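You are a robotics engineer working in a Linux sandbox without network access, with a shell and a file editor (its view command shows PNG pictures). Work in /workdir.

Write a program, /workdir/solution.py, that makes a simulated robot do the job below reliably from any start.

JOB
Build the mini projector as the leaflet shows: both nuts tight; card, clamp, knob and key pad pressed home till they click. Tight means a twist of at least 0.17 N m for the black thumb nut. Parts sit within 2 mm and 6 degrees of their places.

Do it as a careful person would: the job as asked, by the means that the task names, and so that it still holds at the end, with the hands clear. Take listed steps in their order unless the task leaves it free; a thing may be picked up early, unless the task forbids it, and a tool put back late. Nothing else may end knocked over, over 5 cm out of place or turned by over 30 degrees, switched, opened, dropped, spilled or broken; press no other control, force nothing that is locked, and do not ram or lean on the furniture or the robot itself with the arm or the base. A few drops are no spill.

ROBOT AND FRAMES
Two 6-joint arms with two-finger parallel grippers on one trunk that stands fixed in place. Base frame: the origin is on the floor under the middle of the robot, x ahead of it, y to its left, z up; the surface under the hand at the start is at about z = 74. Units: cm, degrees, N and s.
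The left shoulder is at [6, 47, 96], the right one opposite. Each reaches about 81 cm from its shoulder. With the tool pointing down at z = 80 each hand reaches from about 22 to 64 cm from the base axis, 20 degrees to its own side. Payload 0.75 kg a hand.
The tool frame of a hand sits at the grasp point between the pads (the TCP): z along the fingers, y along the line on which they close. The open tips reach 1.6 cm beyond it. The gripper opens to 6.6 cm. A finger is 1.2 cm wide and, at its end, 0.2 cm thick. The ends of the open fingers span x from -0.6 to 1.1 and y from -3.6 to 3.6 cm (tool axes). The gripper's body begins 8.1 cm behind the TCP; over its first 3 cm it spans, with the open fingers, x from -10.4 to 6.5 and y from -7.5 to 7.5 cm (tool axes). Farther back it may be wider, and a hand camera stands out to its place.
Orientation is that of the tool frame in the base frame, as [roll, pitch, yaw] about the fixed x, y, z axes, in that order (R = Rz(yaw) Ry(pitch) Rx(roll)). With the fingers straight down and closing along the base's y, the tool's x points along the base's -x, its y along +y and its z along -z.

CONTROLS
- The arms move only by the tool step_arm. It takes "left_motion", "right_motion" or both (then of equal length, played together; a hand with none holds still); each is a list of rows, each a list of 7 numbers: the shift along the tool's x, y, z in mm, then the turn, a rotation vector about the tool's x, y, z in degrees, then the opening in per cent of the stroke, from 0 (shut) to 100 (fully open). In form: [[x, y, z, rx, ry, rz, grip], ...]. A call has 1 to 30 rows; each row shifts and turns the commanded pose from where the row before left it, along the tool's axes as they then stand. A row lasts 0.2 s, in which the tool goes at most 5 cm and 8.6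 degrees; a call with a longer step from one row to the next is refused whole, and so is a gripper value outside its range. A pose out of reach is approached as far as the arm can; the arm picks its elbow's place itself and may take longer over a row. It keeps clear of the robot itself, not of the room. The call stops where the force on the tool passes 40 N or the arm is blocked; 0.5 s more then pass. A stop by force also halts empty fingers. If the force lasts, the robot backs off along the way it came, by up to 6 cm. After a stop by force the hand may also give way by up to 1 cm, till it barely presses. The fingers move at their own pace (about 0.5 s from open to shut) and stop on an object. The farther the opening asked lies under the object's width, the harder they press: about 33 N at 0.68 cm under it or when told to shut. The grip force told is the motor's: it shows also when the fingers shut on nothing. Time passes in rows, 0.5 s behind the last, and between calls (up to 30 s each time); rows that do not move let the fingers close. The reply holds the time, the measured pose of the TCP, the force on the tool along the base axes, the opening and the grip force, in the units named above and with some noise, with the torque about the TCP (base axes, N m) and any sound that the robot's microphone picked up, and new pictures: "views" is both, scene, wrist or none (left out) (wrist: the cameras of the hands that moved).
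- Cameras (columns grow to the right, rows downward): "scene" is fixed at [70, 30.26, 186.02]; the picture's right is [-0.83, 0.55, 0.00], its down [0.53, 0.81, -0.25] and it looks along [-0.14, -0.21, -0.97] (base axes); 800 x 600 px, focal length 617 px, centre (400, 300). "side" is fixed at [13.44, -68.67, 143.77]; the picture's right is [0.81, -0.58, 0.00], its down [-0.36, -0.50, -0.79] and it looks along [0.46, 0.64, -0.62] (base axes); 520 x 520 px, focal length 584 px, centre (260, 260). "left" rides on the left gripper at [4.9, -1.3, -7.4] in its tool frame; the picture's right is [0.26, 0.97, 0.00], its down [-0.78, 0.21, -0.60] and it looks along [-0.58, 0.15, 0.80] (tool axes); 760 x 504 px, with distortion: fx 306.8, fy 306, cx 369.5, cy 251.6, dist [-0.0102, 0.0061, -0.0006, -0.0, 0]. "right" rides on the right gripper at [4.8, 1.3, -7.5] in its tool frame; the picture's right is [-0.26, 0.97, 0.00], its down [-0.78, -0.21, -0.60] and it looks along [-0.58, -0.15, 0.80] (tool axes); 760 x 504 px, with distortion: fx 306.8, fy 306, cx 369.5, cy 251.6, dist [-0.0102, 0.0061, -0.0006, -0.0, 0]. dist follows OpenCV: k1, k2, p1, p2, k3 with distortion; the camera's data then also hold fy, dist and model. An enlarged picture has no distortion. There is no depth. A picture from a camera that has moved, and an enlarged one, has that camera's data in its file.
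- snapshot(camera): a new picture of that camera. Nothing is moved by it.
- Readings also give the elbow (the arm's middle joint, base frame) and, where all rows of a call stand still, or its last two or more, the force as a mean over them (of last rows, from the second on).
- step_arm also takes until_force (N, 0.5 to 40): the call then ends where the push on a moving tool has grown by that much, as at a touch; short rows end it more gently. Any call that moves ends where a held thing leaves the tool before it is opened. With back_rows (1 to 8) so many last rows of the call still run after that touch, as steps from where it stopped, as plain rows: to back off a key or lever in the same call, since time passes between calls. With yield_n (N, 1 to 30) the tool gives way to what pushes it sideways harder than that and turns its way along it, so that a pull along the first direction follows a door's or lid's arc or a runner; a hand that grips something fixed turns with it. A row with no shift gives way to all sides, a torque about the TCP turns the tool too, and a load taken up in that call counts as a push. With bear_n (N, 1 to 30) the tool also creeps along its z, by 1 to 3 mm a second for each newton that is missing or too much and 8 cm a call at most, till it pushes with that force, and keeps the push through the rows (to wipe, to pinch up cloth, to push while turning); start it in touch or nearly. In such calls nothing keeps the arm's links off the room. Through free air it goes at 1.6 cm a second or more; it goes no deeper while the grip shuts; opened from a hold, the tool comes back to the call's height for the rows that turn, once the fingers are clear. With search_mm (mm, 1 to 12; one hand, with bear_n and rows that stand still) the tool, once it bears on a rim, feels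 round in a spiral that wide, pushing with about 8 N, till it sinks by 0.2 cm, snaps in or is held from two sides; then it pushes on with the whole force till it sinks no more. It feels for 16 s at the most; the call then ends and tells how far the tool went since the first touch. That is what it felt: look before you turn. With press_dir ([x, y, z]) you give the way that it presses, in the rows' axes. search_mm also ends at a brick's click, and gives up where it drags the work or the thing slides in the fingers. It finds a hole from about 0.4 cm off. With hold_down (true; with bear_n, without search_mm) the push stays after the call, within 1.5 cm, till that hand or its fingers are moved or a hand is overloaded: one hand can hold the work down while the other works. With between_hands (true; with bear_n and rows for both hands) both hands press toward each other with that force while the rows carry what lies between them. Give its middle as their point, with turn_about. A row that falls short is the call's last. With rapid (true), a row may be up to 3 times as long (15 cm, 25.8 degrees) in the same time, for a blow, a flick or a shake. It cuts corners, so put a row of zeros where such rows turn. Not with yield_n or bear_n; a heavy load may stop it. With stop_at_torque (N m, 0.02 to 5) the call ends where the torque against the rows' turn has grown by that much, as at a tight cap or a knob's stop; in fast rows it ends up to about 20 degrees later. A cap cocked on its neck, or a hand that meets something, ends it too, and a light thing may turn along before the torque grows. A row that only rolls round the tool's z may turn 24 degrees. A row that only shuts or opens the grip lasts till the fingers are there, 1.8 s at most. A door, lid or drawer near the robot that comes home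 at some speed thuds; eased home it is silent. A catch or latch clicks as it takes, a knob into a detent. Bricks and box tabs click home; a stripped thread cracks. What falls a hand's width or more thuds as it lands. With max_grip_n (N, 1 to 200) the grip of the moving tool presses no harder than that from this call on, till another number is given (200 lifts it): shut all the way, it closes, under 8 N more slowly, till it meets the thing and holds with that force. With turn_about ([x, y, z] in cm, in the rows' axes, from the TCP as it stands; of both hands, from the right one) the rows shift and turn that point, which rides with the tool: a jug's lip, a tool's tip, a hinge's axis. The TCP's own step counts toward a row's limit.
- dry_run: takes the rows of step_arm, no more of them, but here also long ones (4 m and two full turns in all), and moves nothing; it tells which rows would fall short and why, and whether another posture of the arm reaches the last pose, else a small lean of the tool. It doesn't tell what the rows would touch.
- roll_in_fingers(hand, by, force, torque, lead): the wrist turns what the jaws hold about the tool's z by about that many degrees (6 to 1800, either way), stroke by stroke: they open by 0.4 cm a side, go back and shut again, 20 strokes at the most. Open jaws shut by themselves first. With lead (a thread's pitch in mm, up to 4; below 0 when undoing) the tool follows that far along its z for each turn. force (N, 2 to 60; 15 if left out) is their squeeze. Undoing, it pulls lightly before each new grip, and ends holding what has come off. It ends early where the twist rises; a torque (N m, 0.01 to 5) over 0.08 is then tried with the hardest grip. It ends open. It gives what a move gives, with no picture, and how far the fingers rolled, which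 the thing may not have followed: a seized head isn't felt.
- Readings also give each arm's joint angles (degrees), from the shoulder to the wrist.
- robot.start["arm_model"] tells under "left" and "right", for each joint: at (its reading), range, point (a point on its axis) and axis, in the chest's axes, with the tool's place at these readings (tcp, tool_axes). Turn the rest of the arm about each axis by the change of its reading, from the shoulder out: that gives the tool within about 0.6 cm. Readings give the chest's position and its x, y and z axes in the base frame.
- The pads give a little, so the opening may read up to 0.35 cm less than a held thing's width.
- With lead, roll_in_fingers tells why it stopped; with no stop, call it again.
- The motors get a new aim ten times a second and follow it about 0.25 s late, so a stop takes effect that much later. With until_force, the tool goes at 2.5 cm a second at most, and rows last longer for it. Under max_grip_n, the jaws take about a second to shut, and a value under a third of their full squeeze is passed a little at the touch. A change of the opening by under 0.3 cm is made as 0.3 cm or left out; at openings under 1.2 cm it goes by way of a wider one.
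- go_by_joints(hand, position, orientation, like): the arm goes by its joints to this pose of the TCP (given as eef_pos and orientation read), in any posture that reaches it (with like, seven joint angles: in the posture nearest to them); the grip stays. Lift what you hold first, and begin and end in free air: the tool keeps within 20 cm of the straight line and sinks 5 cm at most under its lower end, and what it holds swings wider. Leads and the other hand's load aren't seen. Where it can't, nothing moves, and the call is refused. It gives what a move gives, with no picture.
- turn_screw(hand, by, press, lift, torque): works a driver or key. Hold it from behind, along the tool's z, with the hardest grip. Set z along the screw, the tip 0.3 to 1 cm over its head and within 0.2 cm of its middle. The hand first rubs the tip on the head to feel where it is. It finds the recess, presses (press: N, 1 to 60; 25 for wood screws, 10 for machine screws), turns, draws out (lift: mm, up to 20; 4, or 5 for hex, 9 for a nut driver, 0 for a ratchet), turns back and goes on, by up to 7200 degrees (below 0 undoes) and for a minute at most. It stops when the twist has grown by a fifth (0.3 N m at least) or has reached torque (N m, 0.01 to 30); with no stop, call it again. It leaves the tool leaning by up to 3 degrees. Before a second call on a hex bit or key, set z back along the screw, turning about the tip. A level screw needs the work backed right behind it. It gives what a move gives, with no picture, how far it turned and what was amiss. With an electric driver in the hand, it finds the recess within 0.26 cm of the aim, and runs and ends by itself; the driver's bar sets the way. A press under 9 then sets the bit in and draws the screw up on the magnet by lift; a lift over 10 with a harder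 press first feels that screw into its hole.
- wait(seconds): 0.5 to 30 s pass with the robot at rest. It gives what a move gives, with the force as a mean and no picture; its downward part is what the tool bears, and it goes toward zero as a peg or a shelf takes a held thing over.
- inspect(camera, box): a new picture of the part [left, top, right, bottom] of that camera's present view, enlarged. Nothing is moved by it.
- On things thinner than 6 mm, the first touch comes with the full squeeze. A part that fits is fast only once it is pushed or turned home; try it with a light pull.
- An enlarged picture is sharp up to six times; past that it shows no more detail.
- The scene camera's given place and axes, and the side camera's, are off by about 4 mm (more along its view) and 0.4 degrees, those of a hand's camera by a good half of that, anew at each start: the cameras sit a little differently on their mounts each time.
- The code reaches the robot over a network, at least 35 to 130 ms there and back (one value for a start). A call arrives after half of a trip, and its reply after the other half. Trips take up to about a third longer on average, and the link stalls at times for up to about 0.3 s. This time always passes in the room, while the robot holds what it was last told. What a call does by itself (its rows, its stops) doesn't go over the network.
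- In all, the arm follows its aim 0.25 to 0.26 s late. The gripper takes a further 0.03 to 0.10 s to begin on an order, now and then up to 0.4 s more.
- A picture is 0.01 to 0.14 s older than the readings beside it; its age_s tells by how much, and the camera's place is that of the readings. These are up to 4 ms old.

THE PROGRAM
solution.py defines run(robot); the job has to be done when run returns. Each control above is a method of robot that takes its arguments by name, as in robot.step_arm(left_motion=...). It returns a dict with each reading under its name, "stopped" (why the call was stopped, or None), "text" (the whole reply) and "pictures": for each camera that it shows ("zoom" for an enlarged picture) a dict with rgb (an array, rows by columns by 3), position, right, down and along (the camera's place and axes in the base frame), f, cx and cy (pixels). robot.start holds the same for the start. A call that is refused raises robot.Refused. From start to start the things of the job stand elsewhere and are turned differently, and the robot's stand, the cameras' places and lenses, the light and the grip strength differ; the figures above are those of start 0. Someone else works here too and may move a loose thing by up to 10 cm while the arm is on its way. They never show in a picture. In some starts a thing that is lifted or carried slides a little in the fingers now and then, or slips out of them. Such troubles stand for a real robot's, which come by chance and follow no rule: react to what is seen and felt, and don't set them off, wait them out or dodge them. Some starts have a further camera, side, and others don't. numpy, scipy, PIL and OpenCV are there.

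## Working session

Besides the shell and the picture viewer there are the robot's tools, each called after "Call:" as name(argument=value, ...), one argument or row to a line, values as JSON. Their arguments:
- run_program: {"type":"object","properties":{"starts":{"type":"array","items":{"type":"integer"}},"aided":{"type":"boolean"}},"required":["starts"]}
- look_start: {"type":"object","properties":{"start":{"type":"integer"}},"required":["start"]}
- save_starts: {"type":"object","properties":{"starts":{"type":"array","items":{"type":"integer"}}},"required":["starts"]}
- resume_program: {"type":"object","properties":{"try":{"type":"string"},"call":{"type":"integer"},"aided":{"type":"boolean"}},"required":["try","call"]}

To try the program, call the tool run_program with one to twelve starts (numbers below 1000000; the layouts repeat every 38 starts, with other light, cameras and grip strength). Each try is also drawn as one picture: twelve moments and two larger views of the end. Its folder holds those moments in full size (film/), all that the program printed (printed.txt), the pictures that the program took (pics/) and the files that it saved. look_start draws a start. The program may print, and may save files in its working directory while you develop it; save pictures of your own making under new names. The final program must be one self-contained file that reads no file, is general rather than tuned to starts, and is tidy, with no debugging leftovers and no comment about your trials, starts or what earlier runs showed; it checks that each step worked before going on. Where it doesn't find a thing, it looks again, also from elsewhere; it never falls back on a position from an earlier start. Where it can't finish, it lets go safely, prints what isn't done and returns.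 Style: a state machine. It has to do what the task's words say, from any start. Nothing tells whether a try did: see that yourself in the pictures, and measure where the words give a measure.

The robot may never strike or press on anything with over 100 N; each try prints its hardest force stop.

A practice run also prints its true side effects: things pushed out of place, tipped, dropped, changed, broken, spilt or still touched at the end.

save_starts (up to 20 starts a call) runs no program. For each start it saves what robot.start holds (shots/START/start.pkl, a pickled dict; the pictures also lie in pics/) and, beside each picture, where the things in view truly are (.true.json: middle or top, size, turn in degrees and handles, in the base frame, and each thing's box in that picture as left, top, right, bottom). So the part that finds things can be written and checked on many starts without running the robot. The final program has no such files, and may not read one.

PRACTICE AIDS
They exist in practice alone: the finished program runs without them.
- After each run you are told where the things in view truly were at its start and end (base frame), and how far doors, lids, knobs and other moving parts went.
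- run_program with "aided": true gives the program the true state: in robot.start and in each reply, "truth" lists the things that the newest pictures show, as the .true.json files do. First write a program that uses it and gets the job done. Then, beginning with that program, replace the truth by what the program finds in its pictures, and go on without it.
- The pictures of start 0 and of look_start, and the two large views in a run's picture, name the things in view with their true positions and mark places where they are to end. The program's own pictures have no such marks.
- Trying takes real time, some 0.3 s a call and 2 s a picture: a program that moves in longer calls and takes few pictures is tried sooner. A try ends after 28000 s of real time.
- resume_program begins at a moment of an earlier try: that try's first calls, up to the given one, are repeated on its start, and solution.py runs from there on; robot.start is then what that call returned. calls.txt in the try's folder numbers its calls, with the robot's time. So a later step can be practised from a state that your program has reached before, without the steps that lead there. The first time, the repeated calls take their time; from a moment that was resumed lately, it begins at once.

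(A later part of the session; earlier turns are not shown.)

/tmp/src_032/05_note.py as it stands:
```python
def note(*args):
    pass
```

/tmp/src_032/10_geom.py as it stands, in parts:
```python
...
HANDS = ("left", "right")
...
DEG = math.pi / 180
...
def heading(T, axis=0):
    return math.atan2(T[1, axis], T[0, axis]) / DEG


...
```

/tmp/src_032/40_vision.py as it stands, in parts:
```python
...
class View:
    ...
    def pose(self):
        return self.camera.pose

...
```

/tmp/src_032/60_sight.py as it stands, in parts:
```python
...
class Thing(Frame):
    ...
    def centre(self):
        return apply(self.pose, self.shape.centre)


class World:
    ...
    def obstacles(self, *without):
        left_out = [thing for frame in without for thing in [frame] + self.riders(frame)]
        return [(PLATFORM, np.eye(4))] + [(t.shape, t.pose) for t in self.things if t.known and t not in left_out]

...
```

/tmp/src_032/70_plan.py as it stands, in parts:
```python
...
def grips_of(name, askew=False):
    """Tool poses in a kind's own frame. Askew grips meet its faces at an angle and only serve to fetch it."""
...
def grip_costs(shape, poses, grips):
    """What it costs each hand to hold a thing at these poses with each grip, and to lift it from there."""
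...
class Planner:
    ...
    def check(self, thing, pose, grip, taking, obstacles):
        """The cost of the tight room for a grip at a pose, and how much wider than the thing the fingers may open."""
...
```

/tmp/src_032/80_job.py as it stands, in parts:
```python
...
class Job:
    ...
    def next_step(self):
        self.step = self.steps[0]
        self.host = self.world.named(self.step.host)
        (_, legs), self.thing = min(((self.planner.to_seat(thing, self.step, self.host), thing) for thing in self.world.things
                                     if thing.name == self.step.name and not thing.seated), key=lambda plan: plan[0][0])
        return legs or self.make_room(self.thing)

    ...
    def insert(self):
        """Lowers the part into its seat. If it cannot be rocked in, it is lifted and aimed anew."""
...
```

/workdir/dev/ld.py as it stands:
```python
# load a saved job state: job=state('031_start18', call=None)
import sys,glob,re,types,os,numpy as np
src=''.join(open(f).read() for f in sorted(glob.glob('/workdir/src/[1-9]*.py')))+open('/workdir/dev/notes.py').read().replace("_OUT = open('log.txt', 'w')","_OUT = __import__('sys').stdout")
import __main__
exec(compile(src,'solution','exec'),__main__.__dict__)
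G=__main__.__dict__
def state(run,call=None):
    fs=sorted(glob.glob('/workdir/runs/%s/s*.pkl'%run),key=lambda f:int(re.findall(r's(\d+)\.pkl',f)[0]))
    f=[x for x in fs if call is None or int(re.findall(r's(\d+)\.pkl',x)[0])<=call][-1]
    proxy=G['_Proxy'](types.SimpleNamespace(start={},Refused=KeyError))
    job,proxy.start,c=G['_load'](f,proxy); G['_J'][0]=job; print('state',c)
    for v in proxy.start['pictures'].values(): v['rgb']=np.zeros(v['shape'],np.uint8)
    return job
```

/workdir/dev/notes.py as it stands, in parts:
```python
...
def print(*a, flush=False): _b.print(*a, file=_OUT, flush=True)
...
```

Call:
run_program(
  starts=[13,15,16,18,19,21,22,23,24,26,27,28],
  aided=true,
)

```text
start 13: the program ran to its end; ended at 732 s after 467 calls; force stops 0; side effects: none; picture: runs/032_start13/film.png
truly, at the start (base frame, cm): projector chassis middle [51.7, -2.3, 77.5], turned -176.0 degrees; finned lamp block middle [39.8, 32.5, 76.2], turned 65.0 degrees; reflector funnel middle [40.2, 9.4, 76.2], turned 26.0 degrees; grooved lens plate middle [62.0, 33.6, 76.8], turned -79.0 degrees; orange heat filter middle [63.5, 25.7, 76.8], turned -79.0 degrees; blue picture panel middle [61.3, 37.5, 76.8], turned -79.0 degrees; grooved lens plate middle [64.3, 21.8, 76.8], turned -79.0 degrees; green framed mirror middle [62.8, 29.6, 76.8], turned -79.0 degrees; cooling fan middle [51.4, 8.3, 76.0], turned -97.0 degrees; green main board middle [66.3, 9.2, 75.0], turned -158.0 degrees; speaker middle [36.1, 41.3, 75.1], turned 13.0 degrees; projector lens middle [68.4, -8.6, 75.8], turned -72.0 degrees; white projector cover middle [61.6, -24.7, 77.4], turned -95.0 degrees; red driver card middle [44.5, 22.7, 75.8], turned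 -113.0 degrees; yellow lens clamp middle [36.4, -0.8, 74.6], turned 113.0 degrees; black thumb nut middle [50.4, -27.1, 74.6], turned 99.0 degrees
truly, at the end (base frame, cm): projector chassis middle [36.9, -0.3, 77.5], turned -90.0 degrees; finned lamp block middle [39.3, 7.3, 77.0], turned -90.0 degrees; reflector funnel middle [39.2, 4.4, 77.0], turned -90.0 degrees; grooved lens plate middle [39.2, 2.0, 77.0], turned -90.0 degrees; orange heat filter middle [39.2, 0.6, 77.0], turned -90.0 degrees; blue picture panel middle [39.2, -0.8, 77.0], turned -90.0 degrees; grooved lens plate middle [39.3, -2.2, 77.0], turned -90.0 degrees; green framed mirror middle [39.3, -6.2, 77.0], turned -46.0 degrees; cooling fan middle [33.6, 6.3, 76.8], turned 91.0 degrees; green main board middle [33.3, 2.6, 76.3], turned -90.0 degrees; speaker middle [33.3, -1.7, 75.9], turned 89.0 degrees; projector lens middle [68.4, -8.6, 75.8], turned -72.0 degrees; white projector cover middle [61.6, -24.7, 77.4], turned -95.0 degrees; red driver card middle [34.4, 3.0, 76.8], turned 90.0 degrees; yellow lens clamp middle [38.4, -20.4, 74.6], turned 30.0 degrees; black thumb nut middle [50.4, -27.1, 74.6], turned 99.0 degrees

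start 15: the program ran to its end; ended at 1022 s after 653 calls; force stops 0; side effects: none; picture: runs/032_start15/film.png
truly, at the start (base frame, cm): projector chassis middle [45.0, 3.0, 77.5], turned -90.0 degrees; finned lamp block middle [67.1, 29.4, 76.2], turned 155.0 degrees; reflector funnel middle [56.1, 2.8, 76.2], turned 64.0 degrees; grooved lens plate middle [51.5, 35.6, 76.8], turned -94.0 degrees; orange heat filter middle [50.9, 27.6, 76.8], turned -94.0 degrees; blue picture panel middle [51.8, 39.5, 76.8], turned -94.0 degrees; grooved lens plate middle [50.6, 23.6, 76.8], turned -94.0 degrees; green framed mirror middle [51.2, 31.6, 76.8], turned -94.0 degrees; cooling fan middle [29.0, 43.3, 76.0], turned -73.0 degrees; green main board middle [61.0, 39.2, 75.0], turned 130.0 degrees; speaker middle [34.0, 35.8, 75.1], turned 177.0 degrees; projector lens middle [51.1, -11.2, 75.8], turned -106.0 degrees; white projector cover middle [50.8, -31.5, 77.4], turned -175.0 degrees; red driver card middle [33.3, 18.2, 75.8], turned -99.0 degrees; yellow lens clamp middle [32.0, -17.8, 74.6], turned 100.0 degrees; black thumb nut middle [31.8, 8.2, 74.6], turned -111.0 degrees
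truly, at the end (base frame, cm): projector chassis middle [31.2, 2.1, 77.5], turned -96.0 degrees; finned lamp block middle [34.3, 9.5, 77.0], turned -96.0 degrees; reflector funnel middle [34.1, 6.6, 77.0], turned -96.0 degrees; grooved lens plate middle [33.8, 4.2, 77.0], turned -95.0 degrees; orange heat filter middle [33.7, 2.9, 77.0], turned -96.0 degrees; blue picture panel middle [33.5, 1.5, 77.0], turned -96.0 degrees; grooved lens plate middle [33.4, 0.1, 77.0], turned -95.0 degrees; green framed mirror middle [33.1, -3.9, 77.0], turned 129.0 degrees; cooling fan middle [28.6, 9.0, 76.8], turned 84.0 degrees; green main board middle [28.0, 5.4, 76.3], turned -96.0 degrees; speaker middle [27.6, 1.1, 75.9], turned 84.0 degrees; projector lens middle [26.0, -3.2, 77.4], turned -95.0 degrees; white projector cover middle [31.2, 2.1, 79.0], turned -96.0 degrees; red driver card middle [29.1, 5.6, 76.8], turned 84.0 degrees; yellow lens clamp middle [28.5, -3.4, 77.2], turned -95.0 degrees; black thumb nut middle [27.0, 11.0, 80.6], turned 119.0 degrees

start 16: the program ran to its end; ended at 1160 s after 749 calls; force stops 0; side effects: none; picture: runs/032_start16/film.png
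truly, at the start (base frame, cm): projector chassis middle [41.2, -10.3, 77.5], turned 178.0 degrees; finned lamp block middle [54.6, 7.9, 76.2], turned -32.0 degrees; reflector funnel middle [28.1, 33.1, 76.2], turned -2.0 degrees; grooved lens plate middle [45.9, 29.7, 76.8], turned -90.0 degrees; orange heat filter middle [45.9, 21.7, 76.8], turned -90.0 degrees; blue picture panel middle [45.8, 33.7, 76.8], turned -90.0 degrees; grooved lens plate middle [45.9, 17.7, 76.8], turned -90.0 degrees; green framed mirror middle [45.9, 25.7, 76.8], turned -90.0 degrees; cooling fan middle [33.1, 25.8, 76.0], turned -8.0 degrees; green main board middle [62.2, -11.4, 75.0], turned 124.0 degrees; speaker middle [28.3, 0.3, 75.1], turned -158.0 degrees; projector lens middle [46.6, 1.4, 75.8], turned 119.0 degrees; white projector cover middle [58.8, -30.5, 77.4], turned -88.0 degrees; red driver card middle [35.5, 16.7, 75.8], turned -61.0 degrees; yellow lens clamp middle [36.2, 2.9, 74.6], turned 154.0 degrees; black thumb nut middle [49.0, -35.7, 74.6], turned -109.0 degrees
truly, at the end (base frame, cm): projector chassis middle [34.9, -2.8, 77.5], turned -71.0 degrees; finned lamp block middle [34.6, 5.2, 77.0], turned -70.0 degrees; reflector funnel middle [35.6, 2.5, 77.0], turned -71.0 degrees; grooved lens plate middle [36.4, 0.2, 77.0], turned 109.0 degrees; orange heat filter middle [36.8, -1.1, 77.0], turned 109.0 degrees; blue picture panel middle [37.3, -2.4, 77.0], turned 109.0 degrees; grooved lens plate middle [37.8, -3.7, 77.0], turned -71.0 degrees; green framed mirror middle [39.1, -7.5, 77.0], turned 154.0 degrees; cooling fan middle [29.6, 2.3, 76.8], turned -71.0 degrees; green main board middle [30.7, -1.2, 76.3], turned -71.0 degrees; speaker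 middle [32.1, -5.2, 75.9], turned 109.0 degrees; projector lens middle [32.5, -9.9, 77.4], turned -71.0 degrees; white projector cover middle [34.9, -2.8, 79.0], turned -70.0 degrees; red driver card middle [31.6, -0.5, 76.8], turned -71.0 degrees; yellow lens clamp middle [34.8, -9.0, 77.2], turned -70.0 degrees; black thumb nut middle [42.4, -9.0, 80.6], turned -98.0 degrees

start 18: the program ran to its end; ended at 1354 s after 873 calls; force stops 0; side effects: none; picture: runs/032_start18/film.png
truly, at the start (base frame, cm): projector chassis middle [51.2, 4.7, 77.5], turned -98.0 degrees; finned lamp block middle [69.4, 20.0, 76.2], turned 1.0 degrees; reflector funnel middle [48.9, 37.7, 76.2], turned -173.0 degrees; grooved lens plate middle [56.6, 38.0, 76.8], turned -90.0 degrees; orange heat filter middle [56.7, 30.0, 76.8], turned -90.0 degrees; blue picture panel middle [56.6, 42.0, 76.8], turned -90.0 degrees; grooved lens plate middle [56.7, 26.0, 76.8], turned -90.0 degrees; green framed mirror middle [56.6, 34.0, 76.8], turned -90.0 degrees; cooling fan middle [34.6, 14.1, 76.0], turned 69.0 degrees; green main board middle [37.7, 20.1, 75.0], turned -10.0 degrees; speaker middle [71.0, 37.6, 75.1], turned -57.0 degrees; projector lens middle [66.4, 8.5, 75.8], turned 135.0 degrees; white projector cover middle [69.5, -30.4, 77.4], turned 52.0 degrees; red driver card middle [46.2, 25.7, 75.8], turned -79.0 degrees; yellow lens clamp middle [37.4, 0.7, 74.6], turned 55.0 degrees; black thumb nut middle [54.0, -39.7, 74.6], turned -103.0 degrees
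truly, at the end (base frame, cm): projector chassis middle [38.8, 6.1, 77.5], turned -124.0 degrees; finned lamp block middle [45.1, 11.2, 77.0], turned -123.0 degrees; reflector funnel middle [43.4, 8.7, 77.0], turned -124.0 degrees; grooved lens plate middle [42.1, 6.8, 77.0], turned -123.0 degrees; orange heat filter middle [41.4, 5.6, 77.0], turned -124.0 degrees; blue picture panel middle [40.6, 4.4, 77.0], turned 56.0 degrees; grooved lens plate middle [39.8, 3.3, 77.0], turned -124.0 degrees; green framed mirror middle [37.6, -0.1, 77.0], turned -79.0 degrees; cooling fan middle [39.7, 13.4, 76.8], turned -124.0 degrees; green main board middle [37.5, 10.4, 76.3], turned -123.0 degrees; speaker middle [35.1, 6.9, 75.9], turned 57.0 degrees; projector lens middle [31.7, 3.8, 77.4], turned -124.0 degrees; white projector cover middle [38.7, 6.1, 79.0], turned -124.0 degrees; red driver card middle [38.6, 10.2, 76.8], turned -124.0 degrees; yellow lens clamp middle [33.8, 2.4, 77.2], turned -124.0 degrees; black thumb nut middle [39.3, 15.8, 80.6], turned -53.0 degrees

start 19: the program ran to its end; ended at 1144 s after 754 calls; force stops 0; side effects: none; picture: runs/032_start19/film.png
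truly, at the start (base frame, cm): projector chassis middle [38.7, 10.9, 77.5], turned -94.0 degrees; finned lamp block middle [53.0, 16.2, 76.2], turned 152.0 degrees; reflector funnel middle [51.0, 53.1, 76.2], turned 4.0 degrees; grooved lens plate middle [48.0, 41.0, 76.8], turned -90.0 degrees; orange heat filter middle [48.0, 33.0, 76.8], turned -90.0 degrees; blue picture panel middle [48.0, 45.0, 76.8], turned -90.0 degrees; grooved lens plate middle [48.0, 29.0, 76.8], turned -90.0 degrees; green framed mirror middle [48.0, 37.0, 76.8], turned -90.0 degrees; cooling fan middle [26.0, 34.6, 76.0], turned -156.0 degrees; green main board middle [34.8, 29.5, 75.0], turned 61.0 degrees; speaker middle [43.9, 52.4, 75.1], turned 117.0 degrees; projector lens middle [53.5, 2.4, 75.8], turned 26.0 degrees; white projector cover middle [49.5, -29.6, 77.4], turned -98.0 degrees; red driver card middle [25.9, 23.9, 75.8], turned -79.0 degrees; yellow lens clamp middle [24.6, 6.0, 74.6], turned 73.0 degrees; black thumb nut middle [50.5, -7.2, 74.6], turned -50.0 degrees
truly, at the end (base frame, cm): projector chassis middle [33.8, 6.5, 77.5], turned -105.0 degrees; finned lamp block middle [38.0, 13.3, 77.0], turned -105.0 degrees; reflector funnel middle [37.3, 10.4, 77.0], turned -105.0 degrees; grooved lens plate middle [36.7, 8.2, 77.0], turned -105.0 degrees; orange heat filter middle [36.4, 6.9, 77.0], turned -105.0 degrees; blue picture panel middle [36.0, 5.5, 77.0], turned 75.0 degrees; grooved lens plate middle [35.6, 4.2, 77.0], turned 75.0 degrees; green framed mirror middle [34.6, 0.3, 77.0], turned 120.0 degrees; cooling fan middle [32.3, 13.7, 76.8], turned 75.0 degrees; green main board middle [31.1, 10.2, 76.3], turned -105.0 degrees; speaker middle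 [30.0, 6.2, 75.9], turned 75.0 degrees; projector lens middle [27.7, 2.1, 77.4], turned -105.0 degrees; white projector cover middle [33.8, 6.5, 79.0], turned -105.0 degrees; red driver card middle [32.3, 10.3, 76.8], turned 74.0 degrees; yellow lens clamp middle [30.2, 1.4, 77.2], turned -105.0 degrees; black thumb nut middle [36.5, -2.8, 80.6], turned 21.0 degrees

start 21: the program ran to its end; ended at 1010 s after 667 calls; force stops 0; side effects: none; picture: runs/032_start21/film.png
truly, at the start (base frame, cm): projector chassis middle [29.5, 13.7, 77.5], turned -4.0 degrees; finned lamp block middle [37.7, 53.8, 76.2], turned -1.0 degrees; reflector funnel middle [49.2, 41.4, 76.2], turned -142.0 degrees; grooved lens plate middle [36.2, 40.5, 76.8], turned -90.0 degrees; orange heat filter middle [36.2, 32.5, 76.8], turned -90.0 degrees; blue picture panel middle [36.2, 44.5, 76.8], turned -90.0 degrees; grooved lens plate middle [36.3, 28.5, 76.8], turned -90.0 degrees; green framed mirror middle [36.2, 36.5, 76.8], turned -90.0 degrees; cooling fan middle [28.2, 46.4, 76.0], turned 102.0 degrees; green main board middle [47.7, 18.3, 75.0], turned 8.0 degrees; speaker middle [55.8, 46.6, 75.1], turned -88.0 degrees; projector lens middle [30.1, -10.5, 76.5], turned -90.0 degrees; white projector cover middle [47.8, -14.1, 77.4], turned -86.0 degrees; red driver card middle [25.9, 27.1, 75.8], turned -87.0 degrees; yellow lens clamp middle [20.7, -13.4, 74.6], turned 103.0 degrees; black thumb nut middle [50.6, -35.1, 74.6], turned 154.0 degrees
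truly, at the end (base frame, cm): projector chassis middle [32.5, 6.3, 77.5], turned -107.0 degrees; finned lamp block middle [37.0, 13.0, 77.0], turned -107.0 degrees; reflector funnel middle [36.2, 10.2, 77.0], turned -107.0 degrees; grooved lens plate middle [35.5, 7.9, 77.0], turned -107.0 degrees; orange heat filter middle [35.1, 6.6, 77.0], turned -106.0 degrees; blue picture panel middle [34.7, 5.2, 77.0], turned -107.0 degrees; grooved lens plate middle [34.3, 3.9, 77.0], turned -107.0 degrees; green framed mirror middle [33.1, 0.0, 77.0], turned -62.0 degrees; cooling fan middle [31.2, 13.6, 76.8], turned -107.0 degrees; green main board middle [30.0, 10.1, 76.3], turned -107.0 degrees; speaker middle [28.8, 6.1, 75.9], turned -107.0 degrees; projector lens middle [26.3, 2.1, 77.4], turned -106.0 degrees; white projector cover middle [32.5, 6.3, 79.0], turned -107.0 degrees; red driver card middle [31.2, 10.2, 76.8], turned 73.0 degrees; black thumb nut middle [30.1, 15.8, 80.6], turned 158.0 degrees; black thumb nut middle [34.9, -3.1, 80.6], turned -77.0 degrees

start 22: the program ran to its end; ended at 1003 s after 652 calls; force stops 0; side effects: none; picture: runs/032_start22/film.png
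truly, at the start (base frame, cm): projector chassis middle [36.8, -0.9, 77.5], turned -102.0 degrees; finned lamp block middle [27.3, 34.0, 76.2], turned -180.0 degrees; reflector funnel middle [37.2, 35.8, 76.2], turned -133.0 degrees; grooved lens plate middle [50.7, 34.6, 76.8], turned -88.0 degrees; orange heat filter middle [51.0, 26.6, 76.8], turned -88.0 degrees; blue picture panel middle [50.6, 38.6, 76.8], turned -88.0 degrees; grooved lens plate middle [51.1, 22.6, 76.8], turned -88.0 degrees; green framed mirror middle [50.8, 30.6, 76.8], turned -88.0 degrees; cooling fan middle [57.9, -5.1, 76.0], turned 179.0 degrees; green main board middle [50.8, 5.2, 75.0], turned -73.0 degrees; speaker middle [59.5, 26.0, 75.1], turned -104.0 degrees; projector lens middle [52.1, -9.5, 75.8], turned -14.0 degrees; white projector cover middle [50.7, -31.5, 77.4], turned -69.0 degrees; red driver card middle [23.3, 8.6, 75.8], turned -81.0 degrees; yellow lens clamp middle [33.8, -28.5, 74.6], turned 173.0 degrees; black thumb nut middle [23.8, -22.0, 74.6], turned 37.0 degrees
truly, at the end (base frame, cm): projector chassis middle [35.1, -1.1, 77.5], turned -103.0 degrees; finned lamp block middle [39.1, 5.8, 77.0], turned -102.0 degrees; reflector funnel middle [38.5, 2.9, 77.0], turned -103.0 degrees; grooved lens plate middle [38.0, 0.7, 77.0], turned 77.0 degrees; orange heat filter middle [37.7, -0.7, 77.0], turned 77.0 degrees; blue picture panel middle [37.4, -2.1, 77.0], turned -103.0 degrees; grooved lens plate middle [37.1, -3.4, 77.0], turned -103.0 degrees; green framed mirror middle [36.2, -7.3, 77.0], turned 122.0 degrees; cooling fan middle [33.3, 6.0, 76.8], turned -103.0 degrees; green main board middle [32.4, 2.4, 76.3], turned -102.0 degrees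; speaker middle [31.4, -1.6, 75.9], turned -103.0 degrees; projector lens middle [29.3, -5.7, 77.4], turned -104.0 degrees; white projector cover middle [35.0, -1.1, 79.0], turned -103.0 degrees; red driver card middle [33.5, 2.6, 76.8], turned 77.0 degrees; yellow lens clamp middle [31.8, -6.3, 77.2], turned -103.0 degrees; black thumb nut middle [38.2, -10.3, 80.6], turned 51.0 degrees

start 23: the program ran to its end; ended at 1058 s after 671 calls; force stops 0; side effects: none; picture: runs/032_start23/film.png
truly, at the start (base frame, cm): projector chassis middle [27.5, 6.3, 77.5], turned -63.0 degrees; finned lamp block middle [50.7, 21.9, 76.2], turned -33.0 degrees; reflector funnel middle [31.6, 51.8, 76.2], turned 28.0 degrees; grooved lens plate middle [39.5, 39.1, 76.8], turned -88.0 degrees; orange heat filter middle [39.8, 31.1, 76.8], turned -88.0 degrees; blue picture panel middle [39.4, 43.1, 76.8], turned -88.0 degrees; grooved lens plate middle [39.9, 27.1, 76.8], turned -88.0 degrees; green framed mirror middle [39.7, 35.1, 76.8], turned -88.0 degrees; cooling fan middle [56.0, 33.6, 76.0], turned 141.0 degrees; green main board middle [44.3, 5.0, 75.0], turned -97.0 degrees; speaker middle [47.0, 48.1, 75.1], turned 4.0 degrees; projector lens middle [23.0, -25.8, 75.8], turned -167.0 degrees; white projector cover middle [44.5, -27.7, 77.4], turned 176.0 degrees; red driver card middle [22.9, 31.4, 75.8], turned -113.0 degrees; yellow lens clamp middle [20.3, -12.7, 74.6], turned -29.0 degrees; black thumb nut middle [30.8, -23.0, 74.6], turned -40.0 degrees
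truly, at the end (base frame, cm): projector chassis middle [30.8, -0.9, 77.5], turned 5.0 degrees; finned lamp block middle [22.9, 0.8, 77.0], turned 5.0 degrees; reflector funnel middle [25.9, 1.0, 77.0], turned 5.0 degrees; grooved lens plate middle [28.2, 1.3, 77.0], turned 5.0 degrees; orange heat filter middle [29.6, 1.4, 77.0], turned 5.0 degrees; blue picture panel middle [31.0, 1.5, 77.0], turned 5.0 degrees; grooved lens plate middle [32.4, 1.7, 77.0], turned -175.0 degrees; green framed mirror middle [36.4, 2.1, 77.0], turned 50.0 degrees; cooling fan middle [24.6, -4.8, 76.8], turned 5.0 degrees; green main board middle [28.2, -4.7, 76.3], turned 5.0 degrees; speaker middle [32.4, -4.2, 75.9], turned 5.0 degrees; projector lens middle [37.0, -5.0, 77.4], turned 6.0 degrees; white projector cover middle [30.8, -0.9, 79.0], turned 6.0 degrees; red driver card middle [27.7, -3.6, 76.8], turned 4.0 degrees; yellow lens clamp middle [36.8, -2.5, 77.2], turned -174.0 degrees; black thumb nut middle [22.9, -6.7, 80.6], turned 58.0 degrees

start 24: the program ran to its end; ended at 1989 s after 1202 calls; force stops 0; side effects: none; picture: runs/032_start24/film.png
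truly, at the start (base frame, cm): projector chassis middle [58.3, 4.6, 77.5], turned -172.0 degrees; finned lamp block middle [34.5, 37.6, 76.2], turned -48.0 degrees; reflector funnel middle [43.3, 46.7, 76.2], turned 144.0 degrees; grooved lens plate middle [62.5, 36.1, 76.8], turned -105.0 degrees; orange heat filter middle [60.5, 28.3, 76.8], turned -105.0 degrees; blue picture panel middle [63.6, 39.9, 76.8], turned -105.0 degrees; grooved lens plate middle [59.5, 24.5, 76.8], turned -105.0 degrees; green framed mirror middle [61.5, 32.2, 76.8], turned -105.0 degrees; cooling fan middle [33.5, 7.4, 76.0], turned -115.0 degrees; green main board middle [49.4, 34.5, 75.0], turned -164.0 degrees; speaker middle [50.3, 53.9, 75.1], turned -106.0 degrees; projector lens middle [36.1, -10.5, 75.8], turned 138.0 degrees; white projector cover middle [59.8, -15.7, 77.4], turned -93.0 degrees; red driver card middle [36.1, 28.9, 75.8], turned -88.0 degrees; yellow lens clamp middle [37.9, 1.3, 74.6], turned -65.0 degrees; black thumb nut middle [35.6, -25.6, 74.6], turned -68.0 degrees
truly, at the end (base frame, cm): projector chassis middle [34.0, 5.2, 77.5], turned -83.0 degrees; finned lamp block middle [35.6, 13.1, 77.0], turned -83.0 degrees; reflector funnel middle [35.9, 10.1, 77.0], turned -83.0 degrees; grooved lens plate middle [36.2, 7.8, 77.0], turned -83.0 degrees; orange heat filter middle [36.3, 6.4, 77.0], turned 97.0 degrees; blue picture panel middle [36.5, 5.0, 77.0], turned -83.0 degrees; grooved lens plate middle [36.7, 3.6, 77.0], turned -83.0 degrees; green framed mirror middle [37.1, -0.4, 77.0], turned 142.0 degrees; cooling fan middle [30.0, 11.3, 76.8], turned 97.0 degrees; green main board middle [30.3, 7.6, 76.3], turned -84.0 degrees; speaker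 middle [30.7, 3.5, 75.9], turned 97.0 degrees; projector lens middle [30.0, -1.1, 77.4], turned -83.0 degrees; white projector cover middle [34.0, 5.2, 79.0], turned -83.0 degrees; red driver card middle [31.3, 8.2, 76.8], turned 96.0 degrees; yellow lens clamp middle [32.6, -0.8, 77.2], turned 97.0 degrees; black thumb nut middle [40.0, -2.5, 80.6], turned -43.0 degrees

start 26: the program ran to its end; ended at 1327 s after 827 calls; force stops 0; side effects: none; picture: runs/032_start26/film.png
truly, at the start (base frame, cm): projector chassis middle [43.8, 2.0, 77.5], turned 94.0 degrees; finned lamp block middle [53.0, 33.7, 76.2], turned -37.0 degrees; reflector funnel middle [28.1, -2.6, 76.2], turned -163.0 degrees; grooved lens plate middle [43.2, 42.0, 76.8], turned -86.0 degrees; orange heat filter middle [43.7, 34.0, 76.8], turned -86.0 degrees; blue picture panel middle [43.0, 45.9, 76.8], turned -86.0 degrees; grooved lens plate middle [44.0, 30.0, 76.8], turned -86.0 degrees; green framed mirror middle [43.5, 38.0, 76.8], turned -86.0 degrees; cooling fan middle [26.5, 53.5, 76.0], turned 175.0 degrees; green main board middle [21.0, 36.5, 75.0], turned -34.0 degrees; speaker middle [48.6, 18.8, 75.1], turned -53.0 degrees; projector lens middle [21.0, 14.1, 75.8], turned -7.0 degrees; white projector cover middle [45.9, -21.2, 77.4], turned -82.0 degrees; red driver card middle [32.9, 17.6, 75.8], turned -125.0 degrees; yellow lens clamp middle [26.5, 5.5, 74.6], turned -117.0 degrees; black thumb nut middle [32.9, -20.2, 74.6], turned -99.0 degrees
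truly, at the end (base frame, cm): projector chassis middle [36.4, 6.4, 77.5], turned -118.0 degrees; finned lamp block middle [42.1, 12.1, 77.0], turned -118.0 degrees; reflector funnel middle [40.8, 9.5, 77.0], turned -118.0 degrees; grooved lens plate middle [39.7, 7.4, 77.0], turned -118.0 degrees; orange heat filter middle [39.0, 6.1, 77.0], turned 62.0 degrees; blue picture panel middle [38.3, 4.9, 77.0], turned 62.0 degrees; grooved lens plate middle [37.7, 3.7, 77.0], turned 62.0 degrees; green framed mirror middle [35.8, 0.1, 77.0], turned 107.0 degrees; cooling fan middle [36.6, 13.8, 76.8], turned 62.0 degrees; green main board middle [34.7, 10.6, 76.3], turned -118.0 degrees; speaker middle [32.7, 6.9, 75.9], turned 62.0 degrees; projector lens middle [29.5, 3.5, 77.4], turned -117.0 degrees; white projector cover middle [36.4, 6.4, 79.0], turned -118.0 degrees; red driver card middle [35.9, 10.4, 76.8], turned -119.0 degrees; yellow lens clamp middle [31.8, 2.2, 77.2], turned -118.0 degrees; black thumb nut middle [36.9, -3.3, 80.6], turned 80.0 degrees

start 27: the program ran to its end; ended at 1142 s after 814 calls; force stops 1, the hardest at 41 N; side effects: pj cover is still touched; picture: runs/032_start27/film.png
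truly, at the start (base frame, cm): projector chassis middle [26.1, 10.9, 77.5], turned -106.0 degrees; finned lamp block middle [47.3, 8.8, 76.2], turned -169.0 degrees; reflector funnel middle [53.3, 24.4, 76.2], turned -179.0 degrees; grooved lens plate middle [42.2, 38.9, 76.8], turned -88.0 degrees; orange heat filter middle [42.5, 30.9, 76.8], turned -88.0 degrees; blue picture panel middle [42.1, 42.9, 76.8], turned -88.0 degrees; grooved lens plate middle [42.6, 26.9, 76.8], turned -88.0 degrees; green framed mirror middle [42.3, 34.9, 76.8], turned -88.0 degrees; cooling fan middle [35.1, 52.8, 76.0], turned -132.0 degrees; green main board middle [41.0, -4.4, 75.0], turned 74.0 degrees; speaker middle [24.3, 29.4, 75.1], turned 76.0 degrees; projector lens middle [32.7, -16.0, 75.8], turned 77.0 degrees; white projector cover middle [40.6, -29.8, 77.4], turned 90.0 degrees; red driver card middle [31.0, 32.4, 75.8], turned -117.0 degrees; yellow lens clamp middle [39.8, 13.7, 74.6], turned 152.0 degrees; black thumb nut middle [54.1, -6.0, 74.6], turned -10.0 degrees
truly, at the end (base frame, cm): projector chassis middle [33.9, 2.6, 77.5], turned 5.0 degrees; finned lamp block middle [26.0, 4.4, 77.0], turned 5.0 degrees; reflector funnel middle [28.9, 4.7, 77.0], turned 4.0 degrees; grooved lens plate middle [31.3, 4.8, 77.0], turned 5.0 degrees; orange heat filter middle [32.7, 4.9, 77.0], turned 5.0 degrees; blue picture panel middle [34.1, 5.0, 77.0], turned 5.0 degrees; grooved lens plate middle [35.5, 5.1, 77.0], turned 5.0 degrees; green framed mirror middle [39.5, 5.5, 77.0], turned 50.0 degrees; cooling fan middle [27.6, -1.2, 76.8], turned 5.0 degrees; green main board middle [31.2, -1.1, 76.3], turned 5.0 degrees; projector lens middle [40.0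, -1.6, 77.4], turned 3.0 degrees; white projector cover middle [33.8, 2.6, 79.0], turned 5.0 degrees; red driver card middle [30.7, 0.0, 76.8], turned -177.0 degrees; yellow lens clamp middle [39.8, 1.0, 77.2], turned -175.0 degrees; black thumb nut middle [18.5, -25.3, 74.6], turned 138.0 degrees; black thumb nut middle [41.7, 8.3, 80.6], turned 145.0 degrees

start 28: the program ran to its end; ended at 1113 s after 720 calls; force stops 0; side effects: none; picture: runs/032_start28/film.png
truly, at the start (base frame, cm): projector chassis middle [39.8, -1.2, 77.5], turned -96.0 degrees; finned lamp block middle [51.4, 15.1, 76.2], turned -103.0 degrees; reflector funnel middle [27.2, 2.2, 76.2], turned 19.0 degrees; grooved lens plate middle [46.0, 41.2, 76.8], turned -81.0 degrees; orange heat filter middle [47.2, 33.3, 76.8], turned -81.0 degrees; blue picture panel middle [45.4, 45.2, 76.8], turned -81.0 degrees; grooved lens plate middle [47.9, 29.4, 76.8], turned -81.0 degrees; green framed mirror middle [46.6, 37.3, 76.8], turned -81.0 degrees; cooling fan middle [56.8, 25.8, 76.0], turned -180.0 degrees; green main board middle [25.2, 32.2, 75.0], turned -10.0 degrees; speaker middle [39.4, 17.5, 75.1], turned -91.0 degrees; projector lens middle [56.9, 2.6, 75.8], turned 89.0 degrees; white projector cover middle [57.1, -23.8, 77.4], turned -87.0 degrees; red driver card middle [25.6, 15.5, 75.8], turned -93.0 degrees; yellow lens clamp middle [23.3, -6.7, 74.6], turned 151.0 degrees; black thumb nut middle [28.9, -28.9, 74.6], turned 86.0 degrees
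truly, at the end (base frame, cm): projector chassis middle [31.9, 4.1, 77.5], turned -149.0 degrees; finned lamp block middle [39.7, 6.1, 77.0], turned -149.0 degrees; reflector funnel middle [37.2, 4.6, 77.0], turned -149.0 degrees; grooved lens plate middle [35.2, 3.4, 77.0], turned -149.0 degrees; orange heat filter middle [34.0, 2.6, 77.0], turned -149.0 degrees; blue picture panel middle [32.8, 1.9, 77.0], turned -149.0 degrees; grooved lens plate middle [31.6, 1.1, 77.0], turned -149.0 degrees; green framed mirror middle [28.2, -1.0, 77.0], turned -104.0 degrees; cooling fan middle [35.8, 10.4, 76.8], turned -149.0 degrees; green main board middle [32.6, 8.6, 76.3], turned -149.0 degrees; speaker middle [29.0, 6.4, 75.9], turned -149.0 degrees; projector lens middle [24.6, 5.1, 77.4], turned -149.0 degrees; white projector cover middle [31.9, 4.2, 79.0], turned -149.0 degrees; red driver card middle [33.5, 7.9, 76.8], turned 30.0 degrees; yellow lens clamp middle [25.9, 2.9, 77.2], turned -148.0 degrees; black thumb nut middle [36.5, 12.8, 80.6], turned 65.0 degrees
```

```bash
cd /workdir/dev; for d in ../runs/032_*; do cp $d/views.pkl ../data/v/032_${d##*start}.pkl; echo -n "${d##*/}: "; tail -1 $d/log.txt | cut -c1-100; done; python3 rep.py 032 13 24 27 | sed 's/; the commanded pose[^>]*//; s/ v\.[0-9]*\/\.[0-9]*/ v/g' | cut -c1-3500; echo; for s in 15 16 18 19 21 22 23 26 28; do echo -n "$s: "; python3 rep.py 032 $s | grep -o "<<[^>]*>>\|{[^}]*}\|([a-z ]*\[[^)]*)" | grep -v "^(nut" | tr '\n' ' '; echo; done
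```

```text
032_start13: dev stop
032_start15: the projector is built
032_start16: the projector is built
032_start18: the projector is built
032_start19: the projector is built
032_start21: the projector is built
032_start22: the projector is built
032_start23: dev stop
032_start24: dev stop
032_start26: the projector is built
032_start27: dev stop
032_start28: the projector is built
032_start13 SURVEY | funnel | clamp | chassi <<grasp: the fingers do not get down to the chassis>> | chassi <<grasp: the fingers do not get down to the chassis>> | chassi | board | board* | board in v | speake in k0:-0.09 v | card R k0:0.30 snap p-0.08C (card [0.1 0.2 4.1] OFF) | funnel R k0:0.01 v | lamp in v | orange R k0:0.65 k0:0.00 v | white  in v | white  in v | blue p in v | fan R k0:0.35 k0:-0.07 v | mirror* | mirror in v EXAMINE <<examine: no way to take the lens>> EXAMINE <<examine: no way to take the lens>> EXAMINE <<examine: no way to take the lens>> EXAMINE <<examine: no way to take the lens>> EXAMINE <<examine: no way to take the lens>> EXAMINE <<examine: no way to take the lens>> EXAMINE <<examine: no way to take the lens>> EXAMINE <<examine: no way to take the lens>> EXAMINE <<examine: no way to take the lens>> <<dev stop>> 

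032_start24 SURVEY | fan | lens | clamp | chassi <<carry: a pose is out of reach>> | chassi | board in v | speake in v | card R k0:0.39 k1:0.31 snap p-0.03C (card [0.6 0.9 3.0] OFF) | funnel in v | lamp in v | orange in v | white  R k0:0.74 k0:0.03 v | white  in v | blue p in v | fan in v | mirror R k0:0.72 k0:0.03 v | lens in k0:0.23 k0:-0.17 v | clamp R k0:0.08 snap p-0.10C | cover R k0:0.82 k0:0.16 v | nut in n=2184/0.33 v | nut* <<grasp: the fingers do not get down to the nut>> | nut* {c586 heard: thud | (right hand): the held thing left the tool} <<carry: the right arm stopped in row 5 (right hand): the held thing left the tool>> SURVEY | nut* <<grasp: the nut has moved>> | nut* <<grasp: the nut has moved>> | nut* | nut | nut* | nut <<carry: the nut does not show in the fingers>> | nut <<carry: the nut does not show in the fingers>> | nut in n=4472/0.03 <<screw: the nut is not tight yet>> SURVEY n=8948/0.06 <<screw: the nut is not tight yet>> SURVEY n=13423/0.08 <<screw: the nut is not tight yet>> SURVEY n=17925/0.02 <<screw: the nut is not tight yet>> <<dev stop>> 

032_start27 SURVEY | board | chassi | board in v | speake in v v v | card R k0:0.35 k0:0.28 snap p-0.10C (card [-0.2 -1.2 3.1] OFF) | funnel in v | lamp in v | orange in v | white  in v | white  in v | blue p in v | fan in v | mirror in v | lens in v | clamp* | clamp R k0:0.07 p-0.03 PUSH {c411 (left hand): the force on the tool passed its limit at 41 N (the } snap | cover R k0:0.35 k0:-0.09 v | nut* | nut in k0:0.35 n=2193/0.27 v EXAMINE <<examine: no way to take the nut>> SURVEY | nut <<approach: the nut is not where it was>> SURVEY | nut <<approach: the nut is not where it was>> SURVEY | nut <<approach: the nut is not where it was>> SURVEY | nut <<approach: the nut is not where it was>> SURVEY | nut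 <<approach: the nut is not where it was>> SURVEY | nut <<approach: the nut is not where it was>> SURVEY | nut <<grasp: the nut has moved>> | nut <<approach: the nut is not where it was>> SURVEY | nut <<approach: the nut is not where it was>> SURVEY | nut <<grasp: the nut has moved>> <<dev stop>> 


15: (card [1.0 0.2 3.0] OFF) {c606 (right hand): the held thing left the tool} <<the projector is built>> 
16: (card [-0.1 -0.5 3.1] OFF) <<insert: the lens has turned in the fingers>> {c700 (right hand): the held thing left the tool} <<the projector is built>> 
18: (card [-0.2 -0.5 4.1] OFF) <<grasp: the fingers do not get down to the lamp>> <<carry: a pose is out of reach>> <<grasp: the fingers do not get down to the nut>> <<grasp: the fingers do not get down to the keypad>> <<the projector is built>> 
19: (card [-0.2 0.3 2.1] OFF) <<insert: the lens has turned in the fingers>> <<grasp: the fingers did not close on the lens>> <<grasp: the nut has moved>> <<approach: the nut is not where it was>> <<the projector is built>> 
21: (card [0.6 -0.9 3.1] OFF) <<the projector is built>> 
22: (card [-0.8 -0.5 3.1] OFF) <<grasp: the funnel has moved>> <<approach: the funnel is not where it was>> <<the projector is built>> 
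23: (card [-0.4 0.1 4.1] OFF) <<insert: the lens has turned in the fingers>> {c534 (left hand): the held thing left the tool} <<screw: the nut is not tight yet>> <<examine: no way to take the keypad>> <<examine: no way to take the keypad>> <<examine: no way to take the keypad>> <<examine: no way to take the keypad>> <<examine: no way to take the keypad>> <<examine: no way to take the keypad>> <<examine: no way to take the keypad>> <<examine: no way to take the keypad>> <<examine: no way to take the keypad>> <<dev stop>> 
26: <<verify: the board does not sit in its place>> (card [0.1 -0.8 3.1] OFF) <<grasp: the fingers did not close on the lens>> <<insert: the lens has turned in the fingers>> <<insert: the lens has turned in the fingers>> <<grasp: the fingers did not close on the lens>> <<grasp: the fingers do not get down to the nut>> <<the projector is built>> 
28: (card [-0.8 0.5 3.1] OFF) <<the projector is built>> 
```

```bash
cd /workdir/dev; export OMP_NUM_THREADS=1; cat > /tmp/t.py <<'E'
import sys; sys.path.insert(0,'/workdir/dev')
from ld import *
import time
for run in sys.argv[1:]:
    j=state(run); t0=time.time()
    legs=j.next_step(); print('%.1f s'%(time.time()-t0)); note('plan',j,legs) if legs else print('none')
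    for t in j.world.things:
        if not t.parent: print(' ',t.name,t.known,t.centre.round(1),round(heading(t.pose)),t.pose[2,:3].round(1),t.moves,end=';')
    print(); t=j.thing; g=grips_of(t.name); c=grip_costs(t.shape,t.pose[None],g)[:,0]
    for h in (0,1):
        for k in np.argsort(c[h])[:5]:
            if np.isfinite(c[h,k]): print(h,'cost %.1f w %.1f lean %.0f'%(c[h,k],g[k].width,math.acos(-(t.pose@g[k].pose)[2,2])/DEG),j.planner.check(t,t.pose,g[k],True,j.world.obstacles(t)))
    g=grips_of(t.name,True); c=grip_costs(t.shape,t.pose[None],g)[:,0]
    for h in (0,1):
        for k in np.argsort(c[h])[:4]:
            if np.isfinite(c[h,k]): print('askew',h,'cost %.1f w %.1f lean %.0f'%(c[h,k],g[k].width,math.acos(-(t.pose@g[k].pose)[2,2])/DEG),j.planner.check(t,t.pose,g[k],True,j.world.obstacles(t)))
E
python3 /tmp/t.py 032_start13 032_start23; grep -n "EXAMINE" -B3 -A8 ../runs/032_start23/log.txt | head -40 | cut -c1-150
```

```text
state 462
3.1 s
none
656-   VERIFY #205 nut snug 0.34 loose 0.31 [-0.3 0.5 -1.3] [-0.4 -8.6 -4.1]
657-   SEATED nut [-0.8 -0.9 -1.0]
658-CHOOSE t=1036 cpu=41 c655
659:EXAMINE t=1036 cpu=41 c655
660-examine: no way to take the keypad
661-RECOVER t=1036 cpu=41 c655
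662-CHOOSE t=1040 cpu=41 c657
663:EXAMINE t=1040 cpu=41 c657
664-examine: no way to take the keypad
665-RECOVER t=1040 cpu=41 c657
666-CHOOSE t=1042 cpu=41 c659
667:EXAMINE t=1042 cpu=42 c659
668-examine: no way to take the keypad
669-RECOVER t=1042 cpu=42 c659
670-CHOOSE t=1045 cpu=42 c661
671:EXAMINE t=1045 cpu=42 c661
672-examine: no way to take the keypad
673-RECOVER t=1045 cpu=42 c661
674-CHOOSE t=1048 cpu=42 c663
675:EXAMINE t=1048 cpu=43 c663
676-examine: no way to take the keypad
677-RECOVER t=1048 cpu=43 c663
678-CHOOSE t=1050 cpu=43 c665
679:EXAMINE t=1050 cpu=43 c665
680-examine: no way to take the keypad
681-RECOVER t=1050 cpu=43 c665
682-CHOOSE t=1053 cpu=43 c667
683:EXAMINE t=1053 cpu=43 c667
684-examine: no way to take the keypad
685-RECOVER t=1053 cpu=43 c667
686-CHOOSE t=1055 cpu=43 c669
687:EXAMINE t=1055 cpu=44 c669
688-examine: no way to take the keypad
689-RECOVER t=1055 cpu=44 c669
690-CHOOSE t=1058 cpu=44 c671
691:EXAMINE t=1058 cpu=44 c671
692-examine: no way to take the keypad
693-RECOVER t=1058 cpu=44 c671
694-dev stopTraceback (most recent call last):
  File "/tmp/t.py", line 8, in <module>
    if not t.parent: print(' ',t.name,t.known,t.centre.round(1),round(heading(t.pose)),t.pose[2,:3].round(1),t.moves,end=';')
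                     ~~~~~^^^^^^^^^^^^^^^^^^^^^^^^^^^^^^^^^^^^^^^^^^^^^^^^^^^^^^^^^^^^^^^^^^^^^^^^^^^^^^^^^^^^^^^^^^^^^^^^^^^
TypeError: print() got an unexpected keyword argument 'end'
```

View /workdir/runs/032_start27/film.png

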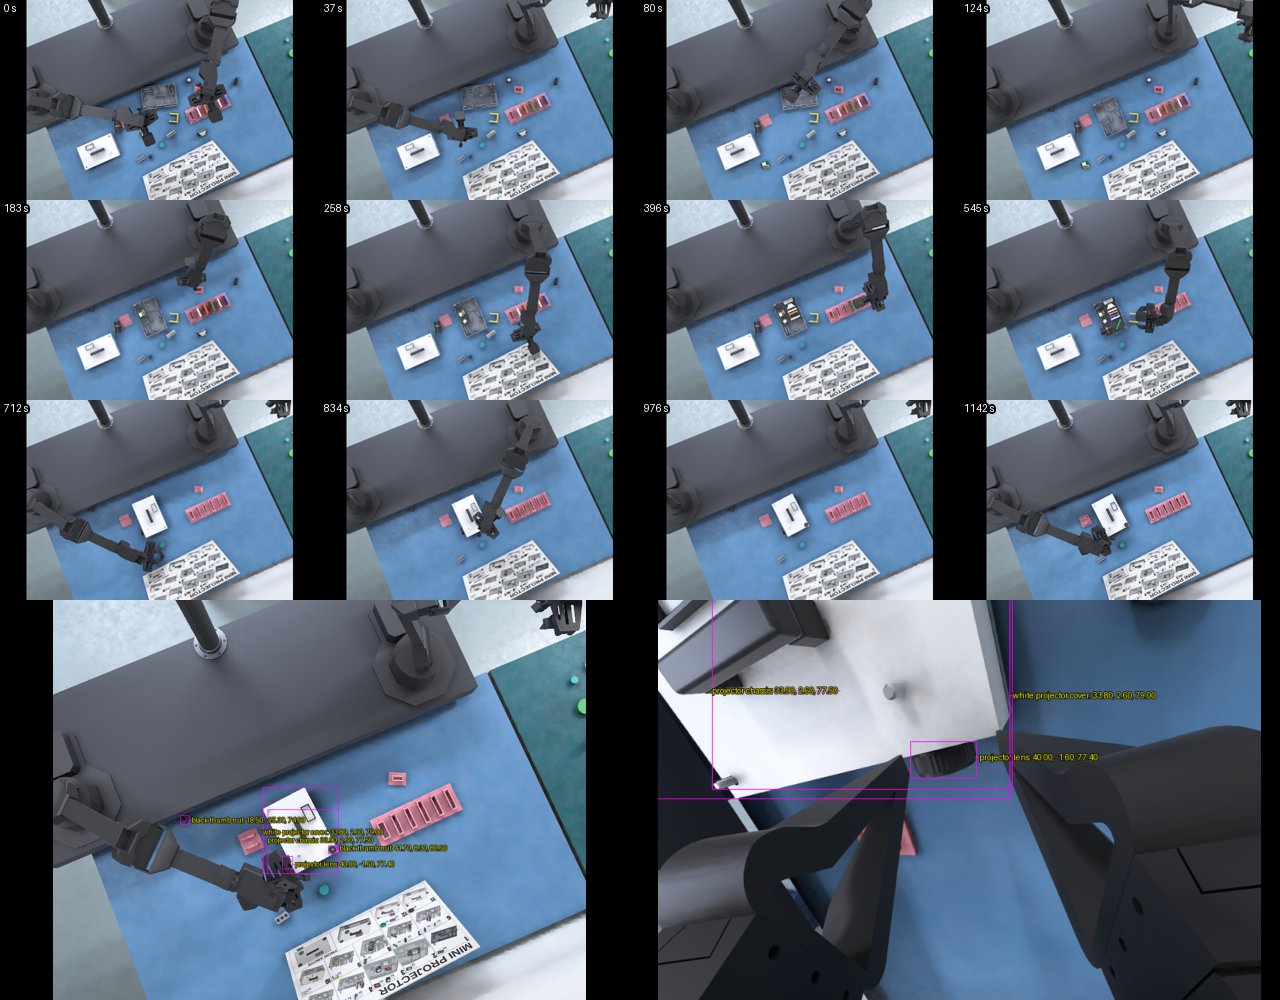

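```bash
cd /workdir/dev; export OMP_NUM_THREADS=1; cat > t_stuck.py <<'E'
import sys; sys.path.insert(0,'/workdir/dev')
from ld import *
import time
for run in sys.argv[1:]:
    j=state(*[int(x) if x.isdigit() else x for x in run.split(':')]); t0=time.time()
    legs=j.next_step(); print('%.1f s'%(time.time()-t0)); note('plan',j,legs) if legs else print('none')
    print('; '.join('%s%s %s %d %s m%d'%(t.name,'' if t.known else '?',t.centre[:2].round(1),round(heading(t.pose)),'' if t.pose[2,2]>.95 else t.pose[2,:3].round(1),t.moves) for t in j.world.things if not t.parent))
    t=j.thing
    for askew in (False,True):
        g=grips_of(t.name,askew); c=grip_costs(t.shape,t.pose[None],g)[:,0]
        for h in (0,1):
            o=[k for k in np.argsort(c[h]) if np.isfinite(c[h,k])]
            r=[(k,j.planner.check(t,t.pose,g[k],True,j.world.obstacles(t))[0]) for k in o[:150]]
            print('askew' if askew else 'plain',HANDS[h],len(o),'reachable;',[('%.1f+%.1f w%.1f lean%.0f'%(c[h,k],x,g[k].width,math.acos(-(t.pose@g[k].pose)[2,2])/DEG)) for k,x in r if np.isfinite(x)][:4], 'best %.1f'%c[h].min())
E
python3 t_stuck.py 032_start13 032_start23; grep -n "EXAMINE" -B1 -A12 ../runs/032_start27/log.txt | head -24 | cut -c1-150;  grep "enter" ../runs/032_start27/log.txt | grep nut
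```

```text
state 462
3.0 s
none
leaflet [83.  8.] 2  m0; cover [ 62.8 -24.5] -95  m0; chassis [38.1 -0.3] -90  m1; rack [64.2 27.7] -79  m0; stand [45.6 22.7] 67  m0; cradle [ 47.2 -15.9] 90  m0; lens [69.6 -8.5] -72  m0; clamp [ 39.9 -20.2] 30 [0. 1. 0.] m1; nut [ 51.7 -27. ] -6  m0; keypad [ 38.3 -27.9] 6  m0; knob [ 34.  -14.9] -3  m0; nut [ 42.1 -34.2] -4  m0
plain left 0 reachable; [] best inf
plain right 8 reachable; [] best 3.4
askew left 0 reachable; [] best inf
askew right 53 reachable; [] best 4.2
state 671
0.3 s
none
leaflet [64.6 -3.7] 1  m0; projector [30.7 -1.1] 5  m1; rack [39.5 32.9] -88  m0; stand [23.2 31.3] 67  m0; cradle [ 30.8 -11.2] 90  m0; keypad [ 19.  -35.7] 149  m0; knob [47.6 -5.2] -1  m0
plain left 0 reachable; [] best inf
plain right 0 reachable; [] best inf
askew left 0 reachable; [] best inf
askew right 0 reachable; [] best inf
665-CHOOSE t=909 cpu=38 c597
666:EXAMINE t=909 cpu=39 c597
667-   TRUTH c602 black thumb nut [41.8 8.3 80.6] -> [18.5 -25.3 74.6] tilt 0 yaw 138.0
668-   TRUTH c603 black thumb nut [18.5 -25.3 74.6] -> [41.8 8.3 80.6] tilt 0 yaw 144.0
669-examine: no way to take the nut
670-RECOVER t=925 cpu=40 c614
671-CHOOSE t=928 cpu=40 c616
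672-SURVEY t=928 cpu=40 c616
673-   TRUTH c618 black thumb nut [41.8 8.3 80.6] -> [18.5 -25.3 74.6] tilt 0 yaw 138.0
674-   TRUTH c619 black thumb nut [18.5 -25.3 74.6] -> [41.8 8.3 80.6] tilt 0 yaw 144.0
675-   TRUTH c623 black thumb nut [41.8 8.3 80.6] -> [18.5 -25.3 74.6] tilt 0 yaw 138.0
676-   TRUTH c624 black thumb nut [18.5 -25.3 74.6] -> [41.8 8.3 80.6] tilt 0 yaw 144.0
677-   enter nut 0.23 [40.2 -3.5] 5
678-CHOOSE t=934 cpu=41 c625
   enter nut 0.58 [54.0 -5.3] 16
   enter nut 0.27 [18.0 -24.7] -4
   enter nut 0.23 [40.2 -3.5] 5
   enter nut 0.24 [40.2 -3.5] 4
   enter nut 0.21 [40.0 -3.5] 3
   enter nut 0.24 [40.2 -3.5] 5
   enter nut 0.24 [40.2 -3.5] 5
   enter nut 0.25 [40.2 -3.5] 3
   enter nut 0.24 [40.2 -3.5] 4
   enter nut 0.26 [40.3 -3.4] 4
   enter nut 0.24 [40.3 -3.4] 5
```

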